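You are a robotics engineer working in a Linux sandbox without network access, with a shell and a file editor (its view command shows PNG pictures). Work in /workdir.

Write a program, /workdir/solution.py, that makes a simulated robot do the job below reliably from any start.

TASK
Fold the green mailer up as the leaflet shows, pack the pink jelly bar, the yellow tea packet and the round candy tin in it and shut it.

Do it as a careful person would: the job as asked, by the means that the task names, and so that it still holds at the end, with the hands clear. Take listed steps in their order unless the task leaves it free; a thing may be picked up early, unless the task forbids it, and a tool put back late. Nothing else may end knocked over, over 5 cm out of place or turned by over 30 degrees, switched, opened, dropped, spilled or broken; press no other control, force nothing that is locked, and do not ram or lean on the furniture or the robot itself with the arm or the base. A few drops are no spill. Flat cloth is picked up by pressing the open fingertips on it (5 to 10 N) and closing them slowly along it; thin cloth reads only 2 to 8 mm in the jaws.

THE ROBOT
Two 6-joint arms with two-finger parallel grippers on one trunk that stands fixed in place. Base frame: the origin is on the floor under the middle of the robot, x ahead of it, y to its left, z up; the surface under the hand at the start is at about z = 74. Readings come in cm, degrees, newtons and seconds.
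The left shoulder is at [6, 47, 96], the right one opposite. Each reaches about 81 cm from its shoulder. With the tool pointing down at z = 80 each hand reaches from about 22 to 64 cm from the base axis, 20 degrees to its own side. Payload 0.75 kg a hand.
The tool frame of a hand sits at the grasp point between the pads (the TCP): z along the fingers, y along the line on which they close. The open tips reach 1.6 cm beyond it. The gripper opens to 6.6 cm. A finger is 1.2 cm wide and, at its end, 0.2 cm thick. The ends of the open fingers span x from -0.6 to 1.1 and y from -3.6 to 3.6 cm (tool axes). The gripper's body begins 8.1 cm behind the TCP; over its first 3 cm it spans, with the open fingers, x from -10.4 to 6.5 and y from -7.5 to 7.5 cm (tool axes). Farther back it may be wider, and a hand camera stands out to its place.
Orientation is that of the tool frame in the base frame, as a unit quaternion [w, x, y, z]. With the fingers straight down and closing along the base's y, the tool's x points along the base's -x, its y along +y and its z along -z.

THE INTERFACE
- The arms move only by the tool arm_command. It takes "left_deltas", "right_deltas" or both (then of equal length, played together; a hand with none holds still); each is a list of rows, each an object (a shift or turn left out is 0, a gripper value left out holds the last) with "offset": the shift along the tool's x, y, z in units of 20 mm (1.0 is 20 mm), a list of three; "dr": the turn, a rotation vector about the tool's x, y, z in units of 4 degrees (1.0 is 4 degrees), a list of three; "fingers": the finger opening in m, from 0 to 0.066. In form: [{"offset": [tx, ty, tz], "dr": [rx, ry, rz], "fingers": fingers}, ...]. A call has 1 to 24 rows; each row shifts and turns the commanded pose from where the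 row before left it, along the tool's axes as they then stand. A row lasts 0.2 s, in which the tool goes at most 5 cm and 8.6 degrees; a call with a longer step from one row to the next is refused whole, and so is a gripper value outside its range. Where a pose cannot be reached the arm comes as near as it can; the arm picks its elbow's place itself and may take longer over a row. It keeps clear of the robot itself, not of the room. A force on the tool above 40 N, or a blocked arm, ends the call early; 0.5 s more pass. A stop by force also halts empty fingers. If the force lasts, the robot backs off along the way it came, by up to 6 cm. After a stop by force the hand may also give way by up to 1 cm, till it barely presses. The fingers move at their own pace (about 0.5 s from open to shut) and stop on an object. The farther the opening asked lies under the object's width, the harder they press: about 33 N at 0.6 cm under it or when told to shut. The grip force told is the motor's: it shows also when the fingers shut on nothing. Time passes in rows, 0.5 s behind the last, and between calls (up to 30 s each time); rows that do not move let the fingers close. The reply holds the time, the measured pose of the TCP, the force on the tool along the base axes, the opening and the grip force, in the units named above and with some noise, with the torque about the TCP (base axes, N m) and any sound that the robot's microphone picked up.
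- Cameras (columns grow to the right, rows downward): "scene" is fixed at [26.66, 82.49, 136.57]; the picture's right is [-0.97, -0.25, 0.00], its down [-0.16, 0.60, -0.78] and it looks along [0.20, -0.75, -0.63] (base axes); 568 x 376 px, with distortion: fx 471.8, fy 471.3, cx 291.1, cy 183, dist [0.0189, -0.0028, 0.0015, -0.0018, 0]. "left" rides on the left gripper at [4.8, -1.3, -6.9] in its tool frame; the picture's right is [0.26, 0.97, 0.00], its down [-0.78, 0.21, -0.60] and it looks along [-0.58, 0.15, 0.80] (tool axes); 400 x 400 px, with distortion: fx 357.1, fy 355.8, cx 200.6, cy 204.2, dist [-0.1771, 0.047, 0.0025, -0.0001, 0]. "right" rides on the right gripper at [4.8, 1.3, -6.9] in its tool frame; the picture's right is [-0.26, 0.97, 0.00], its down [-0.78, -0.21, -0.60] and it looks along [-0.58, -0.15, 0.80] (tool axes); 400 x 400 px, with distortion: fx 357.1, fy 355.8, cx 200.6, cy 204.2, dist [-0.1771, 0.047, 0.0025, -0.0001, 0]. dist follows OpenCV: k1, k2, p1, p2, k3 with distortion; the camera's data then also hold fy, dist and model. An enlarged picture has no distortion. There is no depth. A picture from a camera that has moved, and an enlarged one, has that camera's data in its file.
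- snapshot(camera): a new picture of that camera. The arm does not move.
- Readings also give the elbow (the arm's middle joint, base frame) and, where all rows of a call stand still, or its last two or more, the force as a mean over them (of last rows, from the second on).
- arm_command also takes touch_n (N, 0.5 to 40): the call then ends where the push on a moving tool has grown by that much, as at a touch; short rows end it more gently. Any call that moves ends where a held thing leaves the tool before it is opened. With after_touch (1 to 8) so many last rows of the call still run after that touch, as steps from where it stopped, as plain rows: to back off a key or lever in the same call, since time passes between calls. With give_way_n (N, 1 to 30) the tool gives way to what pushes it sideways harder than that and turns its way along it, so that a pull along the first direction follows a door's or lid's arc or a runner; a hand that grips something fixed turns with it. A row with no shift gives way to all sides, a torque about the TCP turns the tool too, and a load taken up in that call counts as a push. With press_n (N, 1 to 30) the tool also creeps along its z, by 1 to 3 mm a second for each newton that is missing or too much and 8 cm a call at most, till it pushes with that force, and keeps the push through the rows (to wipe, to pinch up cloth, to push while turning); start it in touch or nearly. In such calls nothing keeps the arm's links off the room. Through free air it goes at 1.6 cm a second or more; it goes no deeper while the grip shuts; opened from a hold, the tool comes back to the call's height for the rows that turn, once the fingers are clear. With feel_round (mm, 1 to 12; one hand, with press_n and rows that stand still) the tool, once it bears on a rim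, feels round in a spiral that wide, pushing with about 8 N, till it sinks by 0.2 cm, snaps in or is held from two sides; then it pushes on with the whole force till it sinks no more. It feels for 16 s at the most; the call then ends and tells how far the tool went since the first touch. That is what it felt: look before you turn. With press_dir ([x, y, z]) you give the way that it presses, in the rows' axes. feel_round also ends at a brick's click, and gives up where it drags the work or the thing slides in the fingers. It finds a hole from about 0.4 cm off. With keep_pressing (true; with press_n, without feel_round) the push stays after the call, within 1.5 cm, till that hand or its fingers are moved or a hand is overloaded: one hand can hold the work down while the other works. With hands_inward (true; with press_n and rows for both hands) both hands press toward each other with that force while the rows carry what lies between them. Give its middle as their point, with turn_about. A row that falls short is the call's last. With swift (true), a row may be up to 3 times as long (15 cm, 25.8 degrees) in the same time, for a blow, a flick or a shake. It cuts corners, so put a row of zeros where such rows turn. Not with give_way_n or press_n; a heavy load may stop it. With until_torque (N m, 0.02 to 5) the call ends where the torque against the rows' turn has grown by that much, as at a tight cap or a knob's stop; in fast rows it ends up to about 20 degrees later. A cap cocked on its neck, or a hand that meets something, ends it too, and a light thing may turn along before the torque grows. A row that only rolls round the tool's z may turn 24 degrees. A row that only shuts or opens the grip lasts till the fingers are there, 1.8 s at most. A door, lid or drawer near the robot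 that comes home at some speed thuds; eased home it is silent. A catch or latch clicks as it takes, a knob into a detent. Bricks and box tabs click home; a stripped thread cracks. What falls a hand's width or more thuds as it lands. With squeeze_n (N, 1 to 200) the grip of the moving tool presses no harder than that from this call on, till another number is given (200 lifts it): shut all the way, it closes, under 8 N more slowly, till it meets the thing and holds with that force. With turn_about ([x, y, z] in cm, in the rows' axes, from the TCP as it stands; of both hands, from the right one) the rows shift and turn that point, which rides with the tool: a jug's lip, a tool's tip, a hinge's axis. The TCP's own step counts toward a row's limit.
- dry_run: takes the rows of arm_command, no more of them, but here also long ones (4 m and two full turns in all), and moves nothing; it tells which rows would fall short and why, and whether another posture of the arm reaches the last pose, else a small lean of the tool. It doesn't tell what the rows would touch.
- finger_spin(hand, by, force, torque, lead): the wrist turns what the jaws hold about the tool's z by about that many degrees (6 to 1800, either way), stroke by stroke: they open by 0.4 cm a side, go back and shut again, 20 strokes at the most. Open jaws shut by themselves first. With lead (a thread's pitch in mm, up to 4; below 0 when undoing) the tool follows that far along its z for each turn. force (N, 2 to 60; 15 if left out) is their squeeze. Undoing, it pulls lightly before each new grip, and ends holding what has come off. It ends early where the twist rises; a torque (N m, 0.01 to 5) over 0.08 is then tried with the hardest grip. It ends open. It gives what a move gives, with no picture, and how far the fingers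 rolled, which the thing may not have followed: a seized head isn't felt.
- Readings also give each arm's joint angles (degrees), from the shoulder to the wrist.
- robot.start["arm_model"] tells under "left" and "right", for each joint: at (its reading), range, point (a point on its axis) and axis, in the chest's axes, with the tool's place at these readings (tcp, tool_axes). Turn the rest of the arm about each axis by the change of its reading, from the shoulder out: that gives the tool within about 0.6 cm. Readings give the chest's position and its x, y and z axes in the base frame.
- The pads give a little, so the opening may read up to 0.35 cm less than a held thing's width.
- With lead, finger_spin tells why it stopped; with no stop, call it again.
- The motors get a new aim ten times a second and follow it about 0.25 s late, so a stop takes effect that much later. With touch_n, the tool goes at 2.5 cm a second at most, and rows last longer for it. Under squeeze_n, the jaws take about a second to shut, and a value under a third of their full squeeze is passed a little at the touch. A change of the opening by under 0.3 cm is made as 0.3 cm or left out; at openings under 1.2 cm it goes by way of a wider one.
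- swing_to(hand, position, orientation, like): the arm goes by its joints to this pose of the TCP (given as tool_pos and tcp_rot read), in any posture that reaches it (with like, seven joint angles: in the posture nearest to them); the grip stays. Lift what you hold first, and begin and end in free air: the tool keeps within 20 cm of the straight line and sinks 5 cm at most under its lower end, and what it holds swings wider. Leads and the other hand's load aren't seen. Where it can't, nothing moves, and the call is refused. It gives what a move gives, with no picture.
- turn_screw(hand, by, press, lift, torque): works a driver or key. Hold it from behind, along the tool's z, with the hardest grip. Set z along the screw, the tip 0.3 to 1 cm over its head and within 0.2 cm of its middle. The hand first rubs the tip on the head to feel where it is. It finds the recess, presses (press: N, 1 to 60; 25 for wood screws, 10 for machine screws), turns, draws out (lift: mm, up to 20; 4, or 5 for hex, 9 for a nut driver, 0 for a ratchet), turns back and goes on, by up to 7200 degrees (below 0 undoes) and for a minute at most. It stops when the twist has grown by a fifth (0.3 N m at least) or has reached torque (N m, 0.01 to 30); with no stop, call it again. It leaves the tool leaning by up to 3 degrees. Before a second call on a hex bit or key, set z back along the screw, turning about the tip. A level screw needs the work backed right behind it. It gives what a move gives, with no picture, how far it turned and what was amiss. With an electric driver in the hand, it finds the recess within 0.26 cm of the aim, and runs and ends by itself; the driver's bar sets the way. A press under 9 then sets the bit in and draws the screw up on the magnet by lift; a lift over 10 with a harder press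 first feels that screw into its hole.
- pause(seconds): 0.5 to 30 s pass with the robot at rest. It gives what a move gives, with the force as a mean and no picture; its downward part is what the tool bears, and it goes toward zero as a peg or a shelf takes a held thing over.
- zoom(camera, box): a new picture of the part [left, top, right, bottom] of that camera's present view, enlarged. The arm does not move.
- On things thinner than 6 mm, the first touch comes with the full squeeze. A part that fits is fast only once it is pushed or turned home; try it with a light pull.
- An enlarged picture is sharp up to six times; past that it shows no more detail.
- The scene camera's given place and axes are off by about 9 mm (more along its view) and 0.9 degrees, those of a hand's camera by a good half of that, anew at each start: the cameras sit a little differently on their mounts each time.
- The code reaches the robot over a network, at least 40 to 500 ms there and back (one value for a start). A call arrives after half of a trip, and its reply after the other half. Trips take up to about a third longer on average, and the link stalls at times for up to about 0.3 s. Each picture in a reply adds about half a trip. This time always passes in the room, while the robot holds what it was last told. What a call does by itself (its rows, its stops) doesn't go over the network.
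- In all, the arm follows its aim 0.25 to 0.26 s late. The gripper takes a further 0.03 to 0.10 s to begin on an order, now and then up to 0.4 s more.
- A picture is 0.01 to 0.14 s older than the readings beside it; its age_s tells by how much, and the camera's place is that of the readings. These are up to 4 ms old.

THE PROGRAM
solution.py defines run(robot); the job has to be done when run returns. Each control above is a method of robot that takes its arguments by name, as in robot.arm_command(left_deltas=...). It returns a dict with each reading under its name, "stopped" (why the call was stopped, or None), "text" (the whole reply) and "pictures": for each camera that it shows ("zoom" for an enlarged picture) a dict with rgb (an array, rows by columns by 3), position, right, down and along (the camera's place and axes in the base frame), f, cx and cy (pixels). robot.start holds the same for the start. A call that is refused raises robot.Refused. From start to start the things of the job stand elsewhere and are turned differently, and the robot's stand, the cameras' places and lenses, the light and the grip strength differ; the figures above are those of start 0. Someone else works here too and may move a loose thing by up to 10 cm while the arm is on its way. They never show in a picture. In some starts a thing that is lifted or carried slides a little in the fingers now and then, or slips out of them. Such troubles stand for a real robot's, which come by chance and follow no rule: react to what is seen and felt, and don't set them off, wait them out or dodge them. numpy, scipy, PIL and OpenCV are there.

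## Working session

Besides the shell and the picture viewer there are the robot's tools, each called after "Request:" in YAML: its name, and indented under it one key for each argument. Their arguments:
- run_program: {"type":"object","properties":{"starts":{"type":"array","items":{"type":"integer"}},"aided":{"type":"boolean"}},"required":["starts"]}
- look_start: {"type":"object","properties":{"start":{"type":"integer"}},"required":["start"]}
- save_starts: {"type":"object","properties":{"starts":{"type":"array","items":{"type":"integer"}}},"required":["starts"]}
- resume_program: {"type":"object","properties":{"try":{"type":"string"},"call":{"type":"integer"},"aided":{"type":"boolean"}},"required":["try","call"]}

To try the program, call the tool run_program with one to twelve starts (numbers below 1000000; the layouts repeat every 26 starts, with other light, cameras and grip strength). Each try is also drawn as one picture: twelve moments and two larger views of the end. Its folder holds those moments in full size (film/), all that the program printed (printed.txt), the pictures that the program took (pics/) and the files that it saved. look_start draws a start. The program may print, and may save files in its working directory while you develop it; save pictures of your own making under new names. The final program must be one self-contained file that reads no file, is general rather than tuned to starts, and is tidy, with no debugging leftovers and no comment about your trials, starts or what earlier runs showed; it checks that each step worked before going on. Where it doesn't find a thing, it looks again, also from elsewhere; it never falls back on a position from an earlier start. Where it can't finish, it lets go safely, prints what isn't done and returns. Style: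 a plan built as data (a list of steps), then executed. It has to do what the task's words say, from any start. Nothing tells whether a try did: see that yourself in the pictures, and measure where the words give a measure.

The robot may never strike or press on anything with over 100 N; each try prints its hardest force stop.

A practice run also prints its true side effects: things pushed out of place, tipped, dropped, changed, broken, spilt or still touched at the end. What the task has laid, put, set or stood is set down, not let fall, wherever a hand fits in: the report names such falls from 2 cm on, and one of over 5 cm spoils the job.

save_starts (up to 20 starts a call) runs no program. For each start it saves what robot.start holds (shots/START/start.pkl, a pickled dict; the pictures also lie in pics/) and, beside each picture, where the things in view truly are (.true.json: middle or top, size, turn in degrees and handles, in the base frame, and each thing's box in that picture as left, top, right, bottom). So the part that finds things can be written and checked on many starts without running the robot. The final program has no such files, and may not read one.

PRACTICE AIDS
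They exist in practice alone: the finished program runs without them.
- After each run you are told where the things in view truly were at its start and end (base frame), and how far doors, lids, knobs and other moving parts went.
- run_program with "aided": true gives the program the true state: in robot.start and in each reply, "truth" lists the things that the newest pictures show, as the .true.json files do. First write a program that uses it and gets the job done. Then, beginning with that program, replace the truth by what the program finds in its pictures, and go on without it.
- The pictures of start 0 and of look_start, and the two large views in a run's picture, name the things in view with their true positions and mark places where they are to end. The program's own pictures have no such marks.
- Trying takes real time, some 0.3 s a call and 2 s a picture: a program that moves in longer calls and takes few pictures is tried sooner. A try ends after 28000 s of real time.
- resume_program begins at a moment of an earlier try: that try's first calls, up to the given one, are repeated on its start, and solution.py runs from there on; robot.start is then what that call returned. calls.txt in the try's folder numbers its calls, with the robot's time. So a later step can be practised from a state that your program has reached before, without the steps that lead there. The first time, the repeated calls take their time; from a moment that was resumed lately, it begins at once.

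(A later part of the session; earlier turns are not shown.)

```bash
cd /workdir && cat src/motion.py src/cell.py
```

```text
class Trouble(Exception):
    """A step did not work and cannot be repeated."""


class Stopped(Trouble):
    """A move was cut short."""


def off_body(hand, pose, opening, margin=0.0):
    x, _, z = apply(pose, hand_shape(hand, np.ceil(opening))[2]).T
    return not np.any((x < 17.8 + margin) & (z < 83.8 + margin))


class Arm:
    """Keeps track of one arm's commanded pose and aims past each joint's friction and sag."""

    def __init__(self, hand, start):
        self.hand = hand
        self.kin = Kinematics(hand, start)
        self.trim = np.zeros((2, 6))
        self.way = np.zeros(6)
        self.offset = np.zeros(6)
        self.read(start)
        self.aim = self.pose.copy()
        self.opening = 6.6
        self.goal = None
        self.unsure = True

    def read(self, reply):
        w, x, y, z = reply[self.hand + "_tcp_rot"]
        self.pose = frame(Rotation.from_quat([x, y, z, w]).as_matrix(), reply[self.hand + "_tool_pos"])
        self.q = self.kin.joints(reply[self.hand + "_joint angles"])
        solved = self.kin.solve(self.pose)
        if solved is not None and np.abs(solved - self.q).max() < np.radians(0.4):
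            self.q = (self.q + 2 * solved) / 3
        self.width = reply[self.hand + "_gripper_width"]
        self.grip = reply[self.hand + "_gripper_force"]
        self.force = np.array(reply[self.hand + "_force"])

    def lose(self):
        """After a stop the commanded pose is only roughly known."""
        self.aim, self.goal, self.unsure = self.kin.pose(self.q + self.lead(self.q, 0) / 2), None, True

    @property
    def true(self):
        return self.kin.pose(self.q + self.offset)

    def solve(self, pose):
        q = self.kin.solve(pose)
        return None if q is None else q - self.offset

    def allows(self, q, opening):
        """Whether the robot takes an aim for these true joint angles: in range and clear of its own body."""
        limits = np.maximum(np.radians([360, 69, 360, 170, 120, 170]), np.abs(self.q) + 1e-3)
        if q is None or np.any(np.abs(q - self.offset) > limits):
            return False
        return off_body(self.hand, self.kin.pose(q - self.offset), opening, 0.6)

    def lead(self, q, way):
        """How far the command must lie ahead of the joints for them to move this way (0: to rest)."""
        reach = np.hypot(*(self.kin.links(q)[1] - self.kin.shoulder)[:2])
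        rising = np.radians([0.2, -0.15, 0.12, 0.2, 0.2, 0.2]) + self.trim[0]
        falling = np.radians([-0.18, -0.1 - 0.044 * reach, -0.7, -0.18, -0.33, -0.22]) + self.trim[1]
        return (rising + falling) / 2 + way * (rising - falling) / 2

    def commands(self, last, path, rest):
        """Commanded poses that make the joints follow a path of joint angles."""
        aims = []
        for q in path:
            step = q - last
            moving = np.abs(step) > np.radians(0.03)
            self.way = np.where(moving, np.sign(step), self.way)
            last = np.where(moving, q, last)
            aims.append(self.kin.pose(q + self.lead(q, self.way)))
        if rest:
            aims += [aims[-1]] * 2 + [self.kin.pose(path[-1] + self.lead(path[-1], 0.4 * self.way))]
        return aims

    def learn(self, start, goal):
        """After a move through free air: take over part of what the joints have missed."""
        for j in np.flatnonzero(np.abs(self.q - start) > np.radians(0.15)):
            miss = np.clip(goal[j] - self.q[j], -0.006, 0.006)
            self.trim[0 if self.way[j] > 0 else 1, j] += 0.3 * miss
        self.trim = np.clip(self.trim, -0.01, 0.01)

    def row(self, aim, opening):
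        shift = self.aim[:3, :3].T @ (aim[:3, 3] - self.aim[:3, 3])
        turn = np.degrees(rotvec(self.aim[:3, :3].T @ aim[:3, :3]))
        self.aim = aim
        return {"offset": (shift / 2).tolist(), "dr": (turn / 4).tolist(), "fingers": float(np.clip(opening, 0, 6.6)) / 100}


class Arms:
    """Plays paths of tool poses, as the motors read them, on one or both arms."""

    def __init__(self, robot):
        self.robot = robot
        self.arm = {hand: Arm(hand, robot.start) for hand in HANDS}
        self.text = ""

    def __getitem__(self, hand):
        return self.arm[hand]

    def take(self, reply):
        for arm in self.arm.values():
            arm.read(reply)
        self.text += reply["text"]
        return reply

    def swing(self, hand, pose):
        """Go by the joints; this also sets the commanded pose to a known value."""
        x, y, z, w = Rotation.from_matrix(pose[:3, :3]).as_quat()
        arm = self.arm[hand]
        like = np.insert(np.degrees(arm.kin.solve(pose)) * arm.kin.sense, 2, 0.0)
        self.take(self.robot.swing_to(hand=hand, position=pose[:3, 3].tolist(), orientation=[w, x, y, z],
                                      like=like.tolist()))
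        arm.aim, arm.goal, arm.unsure = pose.copy(), None, False

    def settle(self, hand):
        """In free air: where the hand is not where it was sent, set its commanded pose anew."""
        arm = self.arm[hand]
        if arm.unsure or arm.goal is not None and np.any(np.array(gap(arm.kin.pose(arm.goal), arm.pose)) > (0.8, 2.5)):
            try:
                self.swing(hand, arm.kin.pose(arm.q + arm.lead(arm.q, 0)))
            except self.robot.Refused:
                arm.unsure = True
            arm.goal = arm.q

    def play(self, paths, openings=None, pushes=None, rest=True, free=False, **options):
        """Each path has one pose a row; openings (cm) are one value or one a row."""
        count = max(len(path) for path in paths.values())
        aims, grips, joints, before = {}, {}, {}, {}
        for hand, path in paths.items():
            arm = self.arm[hand]
            joints[hand] = [arm.solve(pose) for pose in list(path) + [path[-1]] * (count - len(path))]
            if any(q is None for q in joints[hand]):
                raise Trouble(f"the {hand} hand does not reach")
            for k, (point, force) in enumerate((pushes or {}).get(hand, [])):
                if np.any(force):
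                    joints[hand][k] = joints[hand][k] + arm.kin.give(joints[hand][k] + arm.offset, point, force)
            joints[hand][len(path):] = [joints[hand][len(path) - 1]] * (count - len(path))
            before[hand] = arm.q if arm.goal is None else arm.goal
            arm.goal = joints[hand][-1]
            aims[hand] = arm.commands(before[hand], joints[hand], rest)
            grip = list(np.atleast_1d((openings or {}).get(hand, arm.opening)))
            grips[hand] = grip + [grip[-1]] * (len(aims[hand]) - len(grip))
            if not all(off_body(hand, aim, width) for aim, width in zip(aims[hand], grips[hand])):
                arm.goal = None
                raise Trouble(f"the {hand} hand would meet the robot")
            arm.opening = grip[-1]
        rows = {hand: [] for hand in paths}
        for k in range(len(next(iter(aims.values())))):
            starts = {hand: self.arm[hand].aim for hand in paths}
            parts = int(max(max(d / 4.8, a / 8.3) for d, a in (gap(starts[h], aims[h][k]) for h in paths))) + 1
            for part in range(1, parts + 1):
                for hand in paths:
                    rows[hand].append(self.arm[hand].row(blend(starts[hand], aims[hand][k], part / parts), grips[hand][k]))
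        total = len(next(iter(rows.values())))
        for chunk in np.array_split(np.arange(total), (total + 23) // 24):
            deltas = {hand + "_deltas": [rows[hand][k] for k in chunk] for hand in paths}
            reply = self.take(self.robot.arm_command(**deltas, **options))
            if reply["stopped"] or "out of reach" in reply["text"]:
                slipped = "left the tool" in (reply["stopped"] or "")
                for hand in paths if slipped else HANDS:
                    self.arm[hand].lose()
                if slipped:
                    return reply
                raise Stopped(reply["stopped"] or "a hand fell short")
        if free:
            for hand in paths:
                self.arm[hand].learn(before[hand], joints[hand][-1])
        return reply


def line(A, B, step=3.0, turn=7.0):
    """Poses from A (left out) to B, at most step cm and turn degrees apart."""
    distance, angle = gap(A, B)
    count = int(max(distance / step, angle / turn)) + 1
    return [blend(A, B, (k + 1) / count) for k in range(count)]


def tool_axes(roll, lean=(0, 0)):
    """Fingers down with the hand's camera looking along the bearing roll (degrees); lean then moves
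    the wrist over by so many degrees toward x and y."""
    return rot(np.radians([-lean[1], lean[0], 0])) @ rz(np.radians(roll)) @ np.diag([-1.0, 1.0, -1.0])


# A key is one pose of a hand in the mailer's frame: the place of a fingertip (finger -1 or 1; 0 is midway between
# them), the hand's roll and lean, the opening, and the force with which the tip pushes.
POINT, ROLL, LEAN, OPENING, FINGER, PUSH = slice(0, 3), 3, slice(4, 6), 6, 7, slice(8, 11)
OPEN = 6.6


def key(point, roll=0, lean=(0, 0), opening=0, finger=0, push=(0, 0, 0)):
    return np.array([*point, roll, *lean, opening, finger, *push], float)


def moved(k, shift=(0, 0, 0), push=(0, 0, 0), opening=None):
    return key(k[POINT] + shift, k[ROLL], k[LEAN], k[OPENING] if opening is None else opening, k[FINGER], push)


def mirror(k, side):
    return k * [1, side, 1, side, 1, side, 1, side, 1, side, 1]


def key_pose(k):
    R = tool_axes(k[ROLL], k[LEAN])
    return frame(R, k[POINT] - R @ (TIP + [0, k[FINGER] * k[OPENING] / 2, 0]))


def carried(k, T):
    """The key after a rigid motion."""
    axes = T[:3, :3] @ tool_axes(k[ROLL], k[LEAN])
    lean = np.degrees(np.arccos(min(-axes[2, 2], 1))) * unit(1e-9 - axes[:2, 2])
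    rest = tool_axes(k[ROLL], lean).T @ axes
    return key(apply(T, k[POINT]), k[ROLL] - np.degrees(np.arctan2(rest[1, 0], rest[0, 0])), lean,
               k[OPENING], k[FINGER], k[PUSH])


def turned(k, point, turn):
    """The key turned about a point by a rotation vector (degrees)."""
    R = rot(np.radians(turn))
    return carried(k, frame(R, point - R @ point))


def set_on(k, level, force=0):
    """The key raised or lowered till the fingers bear on this level."""
    lowest = apply(key_pose(k), np.vstack(hand_hulls("left", k[OPENING])[:2]))[:, 2].min()
    return moved(k, (0, 0, level - lowest), (0, 0, -force))


def between(a, b, step, turn):
    count = int(max(np.linalg.norm(b[POINT] - a[POINT]) / step, gap(key_pose(a), key_pose(b))[1] / turn,
                    abs(b[ROLL] - a[ROLL]) / turn, abs(b[OPENING] - a[OPENING]) / 1.6,
                    np.abs(b[PUSH] - a[PUSH]).max() / 6)) + 1
    return [a + (b - a) * (k + 1) / count for k in range(count)]


def standing(places):
    """The mailer's frame for a place on the table (x, y, heading), or for each of several."""
    x, y, heading = np.moveaxis(np.asarray(places, float), -1, 0)
    c, s, o = np.cos(np.radians(heading)), np.sin(np.radians(heading)), 0 * x
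    return np.stack([c, -s, o, x, s, c, o, y, o, o, o + 1, o + TABLE_Z, o, o, o, o + 1], axis=-1).reshape(*x.shape, 4, 4)


def side_of(hand):
    return 1 if hand == "left" else -1


def other(hand):
    return HANDS[hand == "left"]


class Cell:
    """Both arms, what is known of the things on the table, and moves among them."""

    HOME = {"left": frame(tool_axes(0), (24, 52, 96)), "right": frame(tool_axes(0), (28, -30, 100))}

    def __init__(self, robot):
        self.robot = robot
        self.arms = Arms(robot)
        self.box = np.eye(4)
        self.folds = dict.fromkeys(NAMES[1:], 0.0)
        self.things = {}
        self.keys = {hand: key((0, 0, 30)) for hand in HANDS}
        self.load = {}
        self.idle = set(HANDS)
        self.staying = set()
        self.holder = None
        self.table_x = self.leaflet_x = self.board = None

    def arm_points(self, hand):
        arm = self.arms[hand]
        elbow, wrist, pose = arm.kin.links(arm.q + arm.offset)
        forearm = np.linspace(wrist, elbow, 12)[:, None] + 4 * np.vstack([np.eye(3), -np.eye(3)])
        return np.vstack([apply(pose, hand_shape(hand, round(arm.opening))[2]), forearm.reshape(-1, 3)])

    def card_points(self):
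        frames = panel_frames(self.folds, self.box)
        return np.vstack([apply(frames[name], points) for name, points in CARD_POINTS.items()])

    def obstacles(self, hand):
        return np.vstack([self.card_points(), self.arm_points(other(hand)), *self.things.values()])

    def clearance(self, hand, pose, opening, cloud):
        planes, corners, _ = hand_shape(hand, round(2 * max(opening, self.arms[hand].width * (hand in self.load))) / 2)
        if hand in self.load:
            planes, corners = planes + [self.load[hand][0]], np.vstack([corners, self.load[hand][1]])
        local = apply(inverse(pose), cloud)
        local = local[(np.abs(local - [-2.5, 0, -9]) < [13, 11, 14]).all(axis=1)]
        x, _, z = apply(pose, corners).T
        gaps = [3.0, z.min() - TABLE_Z, (self.leaflet_x + 0.3 * (z - TABLE_Z) - x).min()]
        if len(local):
            gaps += [(local @ part[:, :3].T + part[:, 3]).max(axis=1).min() for part in planes]
        return min(gaps)

    def route(self, hand, goal, opening):
        """Joint paths through free air from where the hand is to a pose: away, across, and in."""
        arm, cloud = self.arms[hand], self.obstacles(hand)
        ends = [arm.q + arm.offset, arm.kin.solve(goal)]
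        if not arm.allows(ends[1], opening):
            raise Trouble(f"the {hand} hand does not reach")
        openings = [arm.opening, opening]

        def stretch(a, b):
            fine = [arm.kin.pose(a + (b - a) * t) for t in np.linspace(0, 1, 5)]
            count = int(4 * max(max(d / 3.8, t / 7.6) for d, t in map(gap, fine, fine[1:]))) + 1
            return list(np.linspace(a, b, count + 1)[1:])

        def free(a, b, widths, margins):
            count = 2 * len(stretch(a, b))
            for t in np.random.default_rng(0).permutation(count) + 1:
                q = a + (b - a) * t / count
                margin = margins[0] + (margins[1] - margins[0]) * t / count
                if any(not arm.allows(q, w) or self.clearance(hand, arm.kin.pose(q), w, cloud) < margin for w in widths):
                    return False
            return True

        gates = []
        for q, width in zip(ends, openings):
            pose = arm.kin.pose(q)
            near = min(self.clearance(hand, pose, width, cloud) - 0.3, 1.2)
            inward = unit((arm.kin.shoulder - pose[:3, 3]) * [1, 1, 0])
            shifts = [UP * up - pose[:3, 2] * back + inward * pull
                      for up, back, pull in product((0, 2.5, 6, 11, 17), (0, 3, 8), (0, 6))]
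            tries = [(np.linalg.norm(s), arm.kin.solve(frame(pose[:3, :3], pose[:3, 3] + s))) for s in shifts]
            gates.append([(cost, gate) for cost, gate in tries
                          if arm.allows(gate, width) and free(q, gate, [width], (min(near, 0.3), 1.2))])
        pairs = sorted(product(*gates), key=lambda pair: pair[0][0] + pair[1][0])
        for middle in ([], [arm.kin.solve(self.HOME[hand])]):
            for (_, first), (_, last) in pairs:
                stops = [first, *middle, last]
                if all(free(a, b, set(openings), (1.2, 1.2)) for a, b in zip(stops, stops[1:])):
                    away = stretch(ends[0], first) if first is not ends[0] else []
                    across = sum((stretch(a, b) for a, b in zip(stops, stops[1:])), [])
                    path = away + across + stretch(last, ends[1])
                    return [arm.kin.pose(q) for q in path], [openings[0]] * len(away) + [opening]
        raise Trouble(f"the {hand} hand finds no free way")

    def reach(self, hand, pose, opening):
        self.arms.settle(hand)
        path, openings = self.route(hand, pose, opening)
        self.arms.play({hand: path}, {hand: openings}, free=True)

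    def travel(self, hand, k):
        self.idle.discard(hand)
        self.reach(hand, self.box @ key_pose(k), k[OPENING])
        self.keys[hand] = k

    def park(self, hand):
        self.reach(hand, self.HOME[hand], OPEN)
        self.idle.add(hand)

    def make_way(self, hand, poses, *clouds):
        """Park the other hand if it is idle and near any of these poses or points."""
        if other(hand) in self.idle:
            own = np.vstack([*clouds, *(apply(pose, hand_shape(hand, OPEN)[2][::4]) for pose in poses)])
            if KDTree(self.arm_points(other(hand))).query(own, distance_upper_bound=5)[0].min() < 5:
                self.park(other(hand))

    def follow(self, hand, keys, step=1.5, turn=7.5, grip=None, rest=False, **options):
        """Move from the hand's last key through these, pushing as they say."""
        rows = []
        for k in keys:
            rows += between(self.keys[hand], k, step, turn)
            self.keys[hand] = k
        self.arms.play({hand: [self.box @ key_pose(k) for k in rows]},
                       {hand: [k[OPENING] for k in rows] if grip is None else grip},
                       {hand: [(apply(self.box, k[POINT]), self.box[:3, :3] @ k[PUSH]) for k in rows]}, rest, **options)

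    def regrip(self, hand):
        """Note where a gripping hand truly is on the mailer."""
        k = self.keys[hand]
        self.keys[hand] = carried(k, inverse(self.box) @ self.arms[hand].true @ inverse(key_pose(k)))
        return self.keys[hand]

    def play(self, moves):
        for hand, keys, options in moves:
            self.make_way(hand, [self.box @ key_pose(k) for k in keys])
            if options is None:
                self.travel(hand, keys[0])
            else:
                self.follow(hand, keys, **options)

    def body_margin(self, places, points):
        """For each place of the mailer (x, y, heading): how far these points of its frame keep from the robot's body."""
        columns, index = np.unique(places * [1, 0, 1], axis=0, return_inverse=True)
        x = standing(columns)[:, 0] @ np.insert(points, 3, 1, axis=1).T
        return np.maximum(x - 18.4, points[:, 2] - 10.4).min(axis=1)[index.ravel()]

    def margins(self, places, points):
        """Likewise: how far they keep from the leaflet, and from the board with its things."""
        points = np.insert(points[points[:, 2] < points[:, 2].min() + 14], 3, 1, axis=1).T
        boxes, height = standing(places), points[2]
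        u, v = (np.abs(row @ boxes @ points) for row in inverse(self.board)[:2])
        outside = np.maximum(u - BOARD[0] / 2, v - BOARD[1] / 2)
        over_board, over_items = (np.minimum(height - top, 8 * (height - top)) for top in (1, 2.8))
        return np.array([self.leaflet_x + 0.3 * height - boxes[:, 0] @ points,
                         np.minimum(np.maximum(outside, over_board), np.maximum(outside + 1.5, over_items))]).min(axis=2)

    def card_room(self, places):
        frames = panel_frames(self.folds)
        outline = np.vstack([apply(frames[name], points) for name, points in OUTLINES.items()])
        leaflet, board = self.margins(places, outline)
        return np.array([self.body_margin(places, outline) + 0.9, leaflet + 1, np.minimum(board - 0.5, 4 * board),
                         places[:, 0] - self.table_x - 3])

    def joint_rooms(self, hand, paths):
        """For each path of tool poses: the room that it has in the arm's reach and in its joints' ranges."""
        arm = self.arms[hand]
        q, spare = arm.kin.solve_all(paths)
        q = np.degrees(q - arm.offset)
        rolls = q[..., [3, 5]]
        flips = (np.abs(np.diff(rolls, axis=1, prepend=rolls[:, :1])) > 150).any(axis=2)
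        turn = np.where(flips, -12, 170 - np.abs(rolls).max(axis=2))
        return np.array([(spare - 1) / 1.5, (68.5 - q[..., 1]) / 2, np.minimum(q[..., 4] - 10, 120 - q[..., 4]) / 3,
                         np.where(turn > 0, turn * np.sin(np.radians(q[..., 4])) / 2, turn / 3)]).min(axis=2)

    def hand_rooms(self, hand, moves, places):
        """For each place of the mailer: the room that this hand's moves have in its joints' ranges and among things.
        A fingertip may push only on the table, and not straight away from the shoulder, where it would dig in."""
        arm, runs = self.arms[hand], []
        for mover, stops, options in moves:
            for k in stops if mover == hand else ():
                runs += [[k]] if options is None or not runs else [runs.pop() + between(last, k, 6, 15)]
                last = k
        if not runs:
            return np.full((1, len(places)), 9.0)
        boxes, keys = standing(places), sum(runs, [])
        joints = np.min([self.joint_rooms(hand, boxes[:, None] @ list(map(key_pose, run))) for run in runs], axis=0)
        poses, shapes = np.array(list(map(key_pose, keys))), [hand_shape(hand, round(k[OPENING])) for k in keys]
        q, _ = arm.kin.solve_all(boxes[joints.min(axis=0).argmax()] @ poses)
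        aims = [pose @ inverse(arm.kin.pose(true)) @ arm.kin.pose(true - arm.offset) for pose, true in zip(poses, q)]
        rooms = [joints, self.body_margin(places, np.vstack([apply(aim, shape[2]) for aim, shape in zip(aims, shapes)])),
                 self.margins(places, np.vstack([apply(pose, shape[1]) for pose, shape in zip(poses, shapes)]))]
        for k in keys:
            if k[PUSH].any():
                tip, push = boxes[:, :2] @ [*k[POINT], 1], boxes[:, :2, :2] @ k[PUSH][:2]
                outward = tip - arm.kin.shoulder[:2]
                digging = np.sum(push * outward, axis=1) / np.linalg.norm(outward, axis=1) / np.linalg.norm(k[PUSH])
                rooms += [tip[:, 0] - self.table_x + 1, 12 * (0.7 - digging)]
        return np.vstack(rooms)

    def way_room(self, places, grips):
        """The room on the way to each of these places for the card and for hands with these keys."""
        ways = np.linspace(self.place(), places, 7, axis=1)
        rooms = [self.card_room(ways[:, 1:-1].reshape(-1, 3))[2:].min(axis=0).reshape(len(places), -1).min(axis=1) + 1.5]
        for hand, k in (grips or {}).items():
            joints = self.joint_rooms(hand, standing(ways) @ key_pose(k))
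            rooms += list(joints + np.minimum(0.7 + 2 * joints, 0.7))
        return np.min(rooms, axis=0)

    def room(self, moves, places=None):
        """The least room (cm) that these moves have where the mailer stands, or that they and the card would have
        at each of these places."""
        where = self.place()[None] if places is None else places
        rooms = np.vstack([self.hand_rooms(hand, moves, where) for hand in HANDS])
        return rooms.min() if places is None else np.vstack([rooms, self.card_room(places)]).min(axis=0)

    def place(self):
        return np.array([*self.box[:2, 3], np.degrees(np.arctan2(self.box[1, 0], self.box[0, 0]))])

    def way_to(self, place):
        """Places on the way there, clear of the robot's body and of the leaflet."""
        places = np.linspace(self.place(), place, int(np.linalg.norm((place - self.place()) / [1.3, 1.3, 4.5])) + 2)
        body, leaflet = np.minimum(self.card_room(places[1:-1])[:2], 0)
        places[1:-1, 0] += np.clip(leaflet - body, -3, 3)
        return places

    def drag(self, place, hands, lift=0.3):
        """Draw the mailer to a place with these hands, which keep their places on it and their pushes."""
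        boxes, paths, pushes = [standing(step) for step in self.way_to(place)], {}, {}
        for hand in hands:
            k = self.keys[hand]
            paths[hand] = [box @ key_pose(moved(k, lift * UP)) for box in boxes] + [boxes[-1] @ key_pose(moved(k, -lift / 3 * UP))]
            tips = np.array([apply(box, k[POINT]) for box in boxes])
            pull = 0.5 * np.linalg.norm(k[PUSH]) * unit(tips[-1] - tips[0] + 1e-6)
            pushes[hand] = [(tip, k[PUSH] + pull) for tip in (*tips, tips[-1])]
        self.make_way(hands[0], paths[hands[0]], apply(boxes[-1] @ inverse(self.box), self.card_points()[::9]))
        self.arms.play(paths, None, pushes)
        self.box = self.arms[hands[0]].true @ inverse(key_pose(self.keys[hands[0]])) if self.holder else boxes[-1]
        self.box = standing(self.place())

    def spot(self, moves, grips=None, headings=range(-50, 61, 10), enough=1.5):
        """The mailer's present place if these moves have enough room there, else a better one near it that hands with
        these keys can draw it to; and the room."""
        here = self.place()
        allowed = min(headings) - 4 < here[2] < max(headings) + 4
        if allowed and self.room(moves) >= enough:
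            return here, self.room(moves)
        places = np.array(list(product(np.arange(26, 53, 2.0), np.arange(-6, 31, 3.0), headings)))
        rough = np.minimum(self.room([(hand, keys[-1:], None) for hand, keys, _ in moves], places), self.way_room(places, grips))
        places = places[rough > min(rough.max(), 2) - 3]
        for _ in range(2):
            places = np.vstack([here, places]) if allowed else places
            effort = np.linalg.norm((places - here) / [1, 1, 4], axis=1)
            rooms = np.minimum(self.room(moves, places), np.where(effort > 0, self.way_room(places, grips), 9))
            order = np.argsort(0.04 * effort + 0.4 * (effort > 0) - np.minimum(rooms, 2.2))
            best = places[order[0]], rooms[order[0]]
            places = (places[order[:4], None] + list(product((-1, 0, 1), (-1.5, 0, 1.5), (-4, 0, 4)))).reshape(-1, 3)
        return best
```

```bash
cd /workdir && cat src/look.py src/dev.py; nproc
```

```text
# Ways to look at a point, the best first: bearing, elevation and distance.
FROM_SIDE = {"left": [(-70, 48, 41), (-55, 52, 40), (-85, 56, 38), (-40, 60, 38), (-60, 70, 38), (-60, 42, 47)],
             "right": [(80, 48, 41), (65, 50, 42), (75, 42, 47), (95, 55, 38), (50, 58, 38), (60, 70, 38)]}
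FROM_ELSEWHERE = {hand: ways[2:] + ways[:2] for hand, ways in FROM_SIDE.items()}
FROM_AFAR = {hand: [(bearing, 55, 52) for bearing, _, _ in ways] + ways for hand, ways in FROM_SIDE.items()}
LOOKS = FROM_SIDE, FROM_ELSEWHERE, FROM_AFAR
FROM_ABOVE = [(bearing, elevation, distance) for elevation, distance in ((80, 42), (80, 35), (70, 38), (62, 40))
              for bearing in (30, 60, 0, 90)]


class Lookout(Cell):
    """A cell that finds things with the hands' cameras."""

    DIVIDE = 8.0

    def __init__(self, robot):
        super().__init__(robot)
        self.errors = {hand: np.zeros(12) for hand in HANDS}
        self.fingers = {}
        self.casts = {}
        self.fixed = {}
        self.packed = []

    def shot(self, hand):
        """A picture by the hand's camera, placed as well as the arm is known."""
        view = View(self.robot.snapshot(camera=hand)["pictures"][hand])
        view.hand, view.joints, view.mount = hand, self.arms[hand].q, inverse(self.arms[hand].pose) @ view.stated
        return self.placed(view)

    def placed(self, view):
        view.pose = camera_pose(self.arms[view.hand], view, self.errors[view.hand])
        if view.hand in self.fingers:
            view.hidden, view.cast = view.hidden | (self.fingers[view.hand] < 4), self.casts[view.hand]
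        return view

    def tour(self, hand, count):
        """Poses on the hand's own side that see the flat blank, with joints as different as can be."""
        arm = self.arms[hand]
        poses = np.array([aimed(hand, apply(self.box, (*target, 0)), *way) for target, *way in product(
            ((-2, 4 * side_of(hand)), (10, 0)), range(0, 360, 20), (45, 60, 80), (28, 40), (-100, -50, 0, 50, 100))])
        q, spare = arm.kin.solve_all(poses)
        x, y, z = (poses[:, :3, :3] @ hand_shape(hand, OPEN)[1].T + poses[:, :3, 3:]).transpose(1, 0, 2)
        rooms = [spare - 2, (z - 85).min(axis=1), (self.leaflet_x - 4 + 0.3 * (z - TABLE_Z) - x).min(axis=1),
                 (side_of(hand) * (y - self.DIVIDE) - 4).min(axis=1), x.min(axis=1) - 8, np.degrees(q[:, 4]) - 20,
                 (np.radians([65, 120, 115, 150]) - np.abs(q[:, [1, 3, 4, 5]])).min(axis=1)]
        fit = np.flatnonzero(np.min(rooms, axis=0) > 0)
        spread = q[fit] * [2, 2, 2, 1, 1.5, 0.7]
        chosen = [np.argmin(np.linalg.norm(spread - spread.mean(axis=0), axis=1))]
        while len(chosen) < count:
            chosen.append(np.argmax(np.linalg.norm(spread[:, None] - spread[chosen], axis=2).min(axis=1)))
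        return poses[sorted(fit[chosen], key=lambda k: q[k, 5] + q[k, 3])]

    def calibrate(self):
        """Look at the flat blank from many poses to learn how each arm and its camera truly stand."""
        views = []
        for poses in zip(*(self.tour(hand, 11) for hand in HANDS)):
            for hand, pose in zip(HANDS, poses):
                with suppress(Trouble):
                    self.reach(hand, pose, OPEN)
                    views.append(self.shot(hand))
        self.learn(views)
        return views

    def learn(self, views):
        for hand in HANDS:
            own = [view for view in views if view.hand == hand]
            if len(own) < 6:
                raise Trouble(f"the {hand} camera has too few views")
            self.fingers[hand] = find_fingers(own)
            self.casts[hand] = np.median([view.find_cast() for view in own], axis=0)
            self.errors[hand][6:] = find_mount(own[0], self.fingers[hand])
        sights = [(view, *sight) for view in views if (sight := sight_on_blank(self.placed(view), self.place()))]
        if len(sights) < 0.6 * len(views):
            raise Trouble("the flat mailer is not seen well")
        errors, place, misfit = fit_arms(self.arms, sights, self.fingers, self.errors, self.place())
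        if np.percentile(misfit, 85) > 4:
            raise Trouble("the pictures of the flat mailer disagree")
        self.errors, self.box = errors, standing(place)
        for hand in HANDS:
            self.arms[hand].offset = errors[hand][:6]
        for view in views:
            self.placed(view)

    def turn_to(self, hand, target, ways):
        """Bring a hand's camera to look at a point in the first of these ways that is free."""
        arm = self.arms[hand]
        for way in ways:
            pose = aimed(hand, target, *way)
            if arm.opening == OPEN and np.all(np.array(gap(arm.true, pose)) < (4, 3)):
                break
            if arm.allows(arm.kin.solve(pose), OPEN):
                with suppress(Trouble):
                    self.make_way(hand, [pose])
                    self.reach(hand, pose, OPEN)
                    break
        else:
            raise Trouble(f"the {hand} hand finds no place to look from")
        self.idle.add(hand)

    def sight(self, view):
        """The view's evidence, without what the other arm or the packed things may hide."""
        arm = self.arms[other(view.hand)]
        hulls = [apply(arm.true, hull) for hull in hand_hulls(arm.hand, arm.width)]
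        forearm = self.arm_points(arm.hand)[-72:]
        hulls += [forearm[k:k + 18] for k in range(0, 60, 12)] + [np.vstack([forearm[:6], hulls[3]])]
        if self.packed:
            hulls.append(apply(self.box, cuboid((-4, 4.6), (-5.5, 5.5), (1, 3))))
        return Sight(view, view.covered(hulls, 3), self.leaflet_x)

    def estimate(self, views, expected):
        """Take the mailer's place and folds from these views; gives the misfit (cm2)."""
        before, after = (np.r_[self.place(), 0, 0, list(folds.values())] for folds in (self.folds, self.folds | expected))
        likely = np.linspace(after, before, 1 + min(2, int(np.abs(after - before).max() / 12)))
        state, misfit = fit_mailer(list(map(self.sight, views)), likely, expected, self.fixed)
        if misfit < 160:
            self.box = standing(state[:3])
        if misfit < 25 and np.linalg.norm(state[:2] - before[:2]) < 3:
            self.folds = dict(zip(FOLDS, state[5:])) | self.fixed
        return misfit

    def views_of_mailer(self, ways):
        seeing = []
        for hand in sorted(set(HANDS) - self.staying, key=lambda hand: (hand in self.idle, hand)):
            with suppress(Trouble):
                self.turn_to(hand, self.card_points().mean(axis=0), ways[hand])
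                seeing.append(hand)
        return [self.shot(hand) for hand in seeing]

    def look(self, expected=None, looks=LOOKS):
        """See with the free hands where the mailer stands and how it is folded, given some folds that are expected
        to have changed. Where it has moved far or isn't seen well, look again, then from elsewhere."""
        before, misfit = self.box, np.inf
        for ways in looks:
            last, views = self.box, self.views_of_mailer(ways)
            if views:
                misfit = self.estimate(views, expected or {})
                if misfit < 12 and gap(last, self.box)[0] < 3:
                    break
        for hand in self.staying:
            self.keys[hand] = carried(self.keys[hand], inverse(self.box) @ before)
        if misfit >= 25:
            raise Trouble("the mailer is not seen well")
        if self.staying - set(self.load) and gap(before, self.box)[0] > 3:
            raise Trouble("the mailer has moved from under the hand")


import glob, pickle, sys, time, traceback
LOG = []
LOCAL = False


class Spy:
    """Development only: records every call."""
    def __init__(self, robot):
        self.r = robot
        self.start = robot.start
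        self.Refused = robot.Refused
        self.last = self.newest = robot.start
        self.n = 0
        self.shots = {}

    def __getattr__(self, name):
        def call(**kw):
            r = getattr(self.r, name)(**kw)
            self.n += 1; self.newest = r
            if name != 'dry_run': self.last = {**self.last, **r}
            if LOCAL: return r
            if name == 'snapshot':
                self.shots[kw['camera']] = {**self.last, 'pictures': r['pictures']}
            with open('text.txt', 'a') as f: print('---', self.n, name, {k: (len(v) if k.endswith('deltas') else v) for k, v in kw.items()}, r.get('stopped'), '\n' + r['text'], file=f)
            return r
        return call


def truth_box(truth):
    th = {t['name']: t for t in truth}
    m = th['green mailer']
    a = np.radians(m['yaw'] + 90)
    return frame(rz(a), [m['centre'][0], m['centre'][1], TABLE_Z])


def angles(truth):
    found = {t['name'][13:]: t['now'] for t in truth if 'now' in t}
    th = {t['name'][13:]: t for t in truth if 'pivot' in t}
    m = [t for t in truth if t['name'] == 'green mailer']
    if m and m[0]['tilt'] < 2:
        B = inverse(truth_box(truth))
        for wall, e, kids in (('back wall', 1, ('lid', 'left back ear', 'right back ear')), ('front wall', -1, ('left front ear', 'right front ear'))):
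            P = [apply(B, th[k]['pivot']) for k in kids if k in th]
            if wall not in found and P:
                found[wall] = float(np.mean([np.degrees(np.arctan2(p[2] - 0.15, e * p[0] - 5.15)) for p in P]))
    return found


def say(*a):
    with open('log.txt', 'a') as f:
        print(*a, file=f)


def detail(*a):
    if LOCAL: return say(*a)
    with open('detail.txt', 'a') as f:
        print(*a, file=f)


def fine_box(truth):
    P = []; Q = []
    ref = {'back wall': (5.15, 0), 'front wall': (-5.15, 0)}
    for n, s in (('left', 1), ('right', -1)):
        ref.update({n + ' outer wall': (0, s * 8.33)})
    for t in truth:
        if t['name'][13:] in ref: P.append(ref[t['name'][13:]]); Q.append(t['pivot'][:2])
    if len(P) < 3:
        return truth_box(truth)
    P = np.array(P); Q = np.array(Q); p = P - P.mean(0); q = Q - Q.mean(0)
    a = np.arctan2((p[:, 0] * q[:, 1] - p[:, 1] * q[:, 0]).sum(), (p * q).sum())
    return frame(rz(a), [*(Q.mean(0) - rz(a)[:2, :2] @ P.mean(0)), 74])


def brief(truth):
    m = [t for t in truth if t['name'] == 'green mailer']
    s = ' '.join(''.join(w[0] for w in k.split()) + f'={v:.0f}' for k, v in sorted(angles(truth).items()) if abs(v) >= 1)
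    return (f"{m[0]['centre']} {m[0]['yaw']} t{m[0]['tilt']} " if m else '') + s


def zoom_at(robot, cam, p, size):
    d = np.array(p) - cam['position']; z = d @ cam['along']
    u = cam['cx'] + cam['f'] * d @ cam['right'] / z; v = cam['cy'] + cam['f'] * d @ cam['down'] / z
    w = size / 2 * cam['f'] / z
    return robot.zoom(camera='scene', box=[int(max(u - w, 0)), int(max(v - w * .66, 0)), int(min(u + w, 568)), int(min(v + w * .66, 376))])


TRUTHNAME = {'front wall': 'front', 'back wall': 'back', 'lid': 'lid', 'flap': 'flap', 'tuck flap': 'flap'}
for s_ in ('left', 'right'):
    TRUTHNAME.update({s_ + ' front ear': s_ + ' front ear', s_ + ' back ear': s_ + ' back ear', s_ + ' lid wing': s_ + ' wing', s_ + ' outer wall': s_ + ' outer', s_ + ' wall top': s_ + ' top', s_ + ' inner wall': s_ + ' inner'})


ITEMNAME = {'jelly bar': 'pink jelly bar', 'tea packet': 'yellow tea packet', 'candy tin': 'round candy tin'}


class Lab(Packer):
    """Development only: logs, records looks, may use the true state, and saves its state for resuming."""
    MODE = 'truth'
    SKIP = ('robot', 'arms')

    def __init__(self, robot, resume=None):
        np.set_printoptions(precision=2, suppress=True, linewidth=200)
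        super().__init__(Spy(robot))
        self.number, self.shift, self.t0 = 0, np.eye(4), time.process_time()
        self.aided = 'truth' in robot.start
        if resume:
            saved = [pickle.load(open(f, 'rb')) for f in glob.glob(f'/workdir/runs/{resume}*/state*.pkl')]
            state, arms, self.robot.n = min(saved, key=lambda e: abs(e[0]['clock'] - robot.start['time']) + 10 * np.linalg.norm(e[1]['left']['pose'][:3, 3] - robot.start['left_tool_pos']))
            self.__dict__.update({k: v for k, v in state.items() if k not in ('t0', 'aided')})
            for h in HANDS: self.arms[h].__dict__.update({k: v for k, v in arms[h].items()})
            self.arms.take({**robot.start, 'text': ''}) if 'left_tool_pos' in robot.start else None
        else:
            self.cam = {k: v for k, v in robot.start['pictures']['scene'].items() if k != 'rgb'}
        if not LOCAL: pickle.dump(robot.start, open('start.pkl', 'wb'))

    def save(self):
        if LOCAL: return
        if 'left_tool_pos' not in self.robot.newest: self.arms.take(self.robot.pause(seconds=0.5))
        self.clock = self.robot.last['time']
        state = {k: v for k, v in self.__dict__.items() if k not in self.SKIP}
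        pickle.dump((state, {h: {k: v for k, v in self.arms[h].__dict__.items() if k != 'kin'} for h in HANDS}, self.robot.n), open(f'state{self.number}.pkl', 'wb'))

    def truth(self):
        """The true state of all that the hands' newest pictures and an enlarged scene picture show."""
        found = {t['name']: t for r in self.robot.shots.values() if r['time'] == self.robot.last['time'] for t in r.get('truth', [])}
        if not LOCAL: found.update({t['name']: t for t in zoom_at(self.robot, self.cam, self.card_points().mean(axis=0), 46).get('truth', [])})
        else: found = {t['name']: t for t in self.robot.last['truth']}
        return list(found.values())

    def explore(self):
        if not LOCAL:
            super().explore()
            if self.aided:
                self.robot.snapshot(camera='scene'); self.shift = self.box @ inverse(fine_box(self.robot.last['truth']))
                say('miss', self.box[:2, 3] - fine_box(self.robot.last['truth'])[:2, 3], np.degrees(rotvec(self.shift[:3, :3])[2]).round(1))
            say('found', self.place(), self.table_x, self.leaflet_x, self.board[:2, 3], *(np.degrees(self.arms[h].offset).round(1) for h in HANDS))
            return
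        t = self.robot.last['truth']; self.box = fine_box(t); b = [x for x in t if 'board' in x['name']][0]
        for h in HANDS: self.arms.settle(h)
        x = self.card_points()[:, 0]
        self.board, self.table_x, self.leaflet_x = standing((*b['centre'][:2], b['yaw'])), min(x.min(), 20), max(59, x.max())
        self.things['board'] = apply(self.board, slab(BOARD))

    def shot(self, hand):
        if LOCAL: return None
        view = super().shot(hand); view.raw = self.robot.shots[hand]
        return view

    def estimate(self, views, expected):
        prior = self.box, dict(self.folds)
        t = self.truth() if self.aided else []
        if not LOCAL:
            with open('looks.pkl', 'ab') as f:
                pickle.dump(dict(n=self.robot.n, number=self.number, raws={v.hand: v.raw for v in views}, box=prior[0], folds=prior[1], parts=list(expected), expected=expected, fixed=dict(self.fixed), truth=t, shift=self.shift,
                                 staying=set(self.staying), holder=self.holder, by_side=self.style, keys=dict(self.keys)), f)
        true = {TRUTHNAME[k]: v for k, v in angles(t).items()}
        if self.MODE == 'truth':
            self.box = self.shift @ fine_box(t); self.folds.update(expected | true)
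            d = inverse(prior[0]) @ self.box
            detail(self.robot.n, 'LOOK', 'moved', d[:2, 3], round(np.degrees(np.arctan2(d[1, 0], d[0, 0])), 1), brief(t))
            return 0
        misfit = super().estimate(views, expected)
        miss = ''
        if any(x['name'] == 'green mailer' for x in t):
            d = inverse(self.shift @ fine_box(t)) @ self.box
            miss = f"miss {d[:2, 3]} {np.degrees(np.arctan2(d[1, 0], d[0, 0])):.1f} true " + short({k: v or 3 for k, v in true.items() if abs(self.folds[k] - v) > 3})
        detail(self.robot.n, 'LOOK', ''.join(v.hand[0] for v in views), f'm{misfit:.0f}', self.place().round(1), short({k: v for k, v in self.folds.items() if k not in self.fixed}), miss)
        return misfit

    def note(self, view, name, near, span):
        t = [t for t in self.robot.last.get('truth', []) if t['name'] == ITEMNAME[name]]
        if LOCAL:
            self.items[name] = frame(rz(np.radians(t[0]['yaw'])), (*t[0]['centre'][:2], t[0]['centre'][2] - 0.9)); self.things[name] = apply(self.items[name], slab(ITEMS[name]))
            return True
        found = super().note(view, name, near, span)
        with open('items.pkl', 'ab') as f: pickle.dump((self.robot.n, name, near, span, view.raw, t), f)
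        P = self.items.get(name)
        detail(self.robot.n, 'ITEM', name, found and (P[:3, 3], round(np.degrees(np.arctan2(P[1, 0], P[0, 0])))), [(x['centre'], x['yaw']) for x in t])
        return found

    def seen_inside(self, name, level):
        if LOCAL: return True
        seen = super().seen_inside(name, level)
        t = [t for t in self.robot.last.get('truth', []) if t['name'] == ITEMNAME[name]]
        with open('inside.pkl', 'ab') as f: pickle.dump((self.robot.n, name, level, self.box, self.robot.shots['right'], t), f)
        B = inverse(self.box) @ self.shift
        (detail if seen else say)(self.robot.n, 'INSIDE', name, seen, [(apply(B, x['centre']), round(x['yaw'] - self.place()[2]), x.get('tilt')) for x in t])
        return seen

    def log(self, h, tag=''):
        r = self.robot.last
        w = self.arms[h].width / 2; T = inverse(self.box) @ self.arms[h].true; f = self.keys[h][FINGER] if h in self.keys else 0
        detail(self.robot.n, r['time'], tag, h[0], apply(T, TIP + [0, f * w, 0]), f'lag{np.linalg.norm(T[:3, 3] - key_pose(self.keys[h])[:3, 3]):.1f}', f'w{2*w:.2f}/{r[h + "_gripper_force"]:.0f}', np.round(self.box[:3, :3].T @ self.arms[h].force).astype(int), brief(r.get('truth', [])), r.get('touch', ''), 'CLICK' if 'click' in r['text'] else '')
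        if LOCAL: self.robot.r.snap(f'{self.robot.n} {tag}')

    def follow(self, hand, keys, *a, **kw):
        try: super().follow(hand, keys, *a, **kw)
        except Stopped as e: self.log(hand, 'STOP ' + str(e)); detail(self.robot.last['text'][-400:]); raise
        self.log(hand, 'go')

    def travel(self, hand, k):
        super().travel(hand, k); self.log(hand, 'to')

    def reach(self, hand, pose, opening):
        try: super().reach(hand, pose, opening)
        except Trouble as e: detail(self.robot.n, 'REACH', hand, pose[:3, 3], repr(e)); raise
        if self.robot.last.get('touch'): detail('TOUCH on the way', hand, self.robot.last['touch'])

    def park(self, hand):
        super().park(hand); detail(self.robot.n, 'park', hand)

    def slide(self, place):
        detail('slide', self.place(), '->', place); super().slide(place)

    def drag(self, place, *a):
        detail('drag', self.place(), '->', place); super().drag(place, *a); self.log(a[0][0], 'dragged')

    def why(self, p, moves, limit):
        tight = lambda rows, names: [f'{n}{v[0]:.1f}' for n, v in zip(names.split(), rows) if v[0] < limit]
        return ','.join([h[0] + '.' + n for h in HANDS for n in dict.fromkeys(tight(self.hand_rooms(h, moves, p[None]), 'reach j2 pitch roll body leaflet board' + ' edge dig' * 99))] + ['c.' + n for n in tight(self.card_room(p[None]), 'body leaflet board edge')])

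    def spot(self, moves, *a):
        p, room = super().spot(moves, *a)
        if room < 1: detail('spot', p, f'{room:.1f}', self.why(p, moves, 1))
        return p, room

    def let_all_go(self):
        e = sys.exc_info()[1]
        say('  !', self.robot.n, repr(e)[:150], [f.name for f in traceback.extract_tb(e.__traceback__)[1:4]]); detail('TROUBLE', repr(e))
        super().let_all_go()


def short(folds):
    return ' '.join(''.join(w[0] for w in k.split()) + 'l' * (k == 'flap') + f'={v:.0f}' for k, v in folds.items() if abs(v) >= 3)


def develop(robot, resume=None, first=0, last=99, mode='vision', prepare=None):
    Lab.MODE = 'truth' if LOCAL else mode
    c = Lab(robot, resume); amiss = None
    if prepare: prepare(c)
    try:
        for c.number in range(c.number if resume else first, min(last + 1, len(PLAN))):
            words, *step = PLAN[c.number]; step[0] = getattr(Lab, step[0].__name__)
            c.save(); detail('==', c.number, words); n = c.robot.n
            amiss = carry_out(c, *step)
            say(c.number, f'[{n}]', words[:28], 'FAILED' if amiss else f'x{c.attempt + 1}', f"t={c.robot.last['time']:.0f} cpu={time.process_time() - c.t0:.0f}", c.place().round().astype(int), short({k: c.folds[k] for k in step[2]}))
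            if amiss: break
        else:
            c.number += 1; c.save()
        if last >= len(PLAN) - 1 or amiss:
            for h in HANDS:
                with suppress(Trouble): c.park(h)
        if not LOCAL: say('end', brief(c.truth()) if c.aided else short(c.folds))
    except Exception:
        say(traceback.format_exc()[-900:])
    return c
2
```

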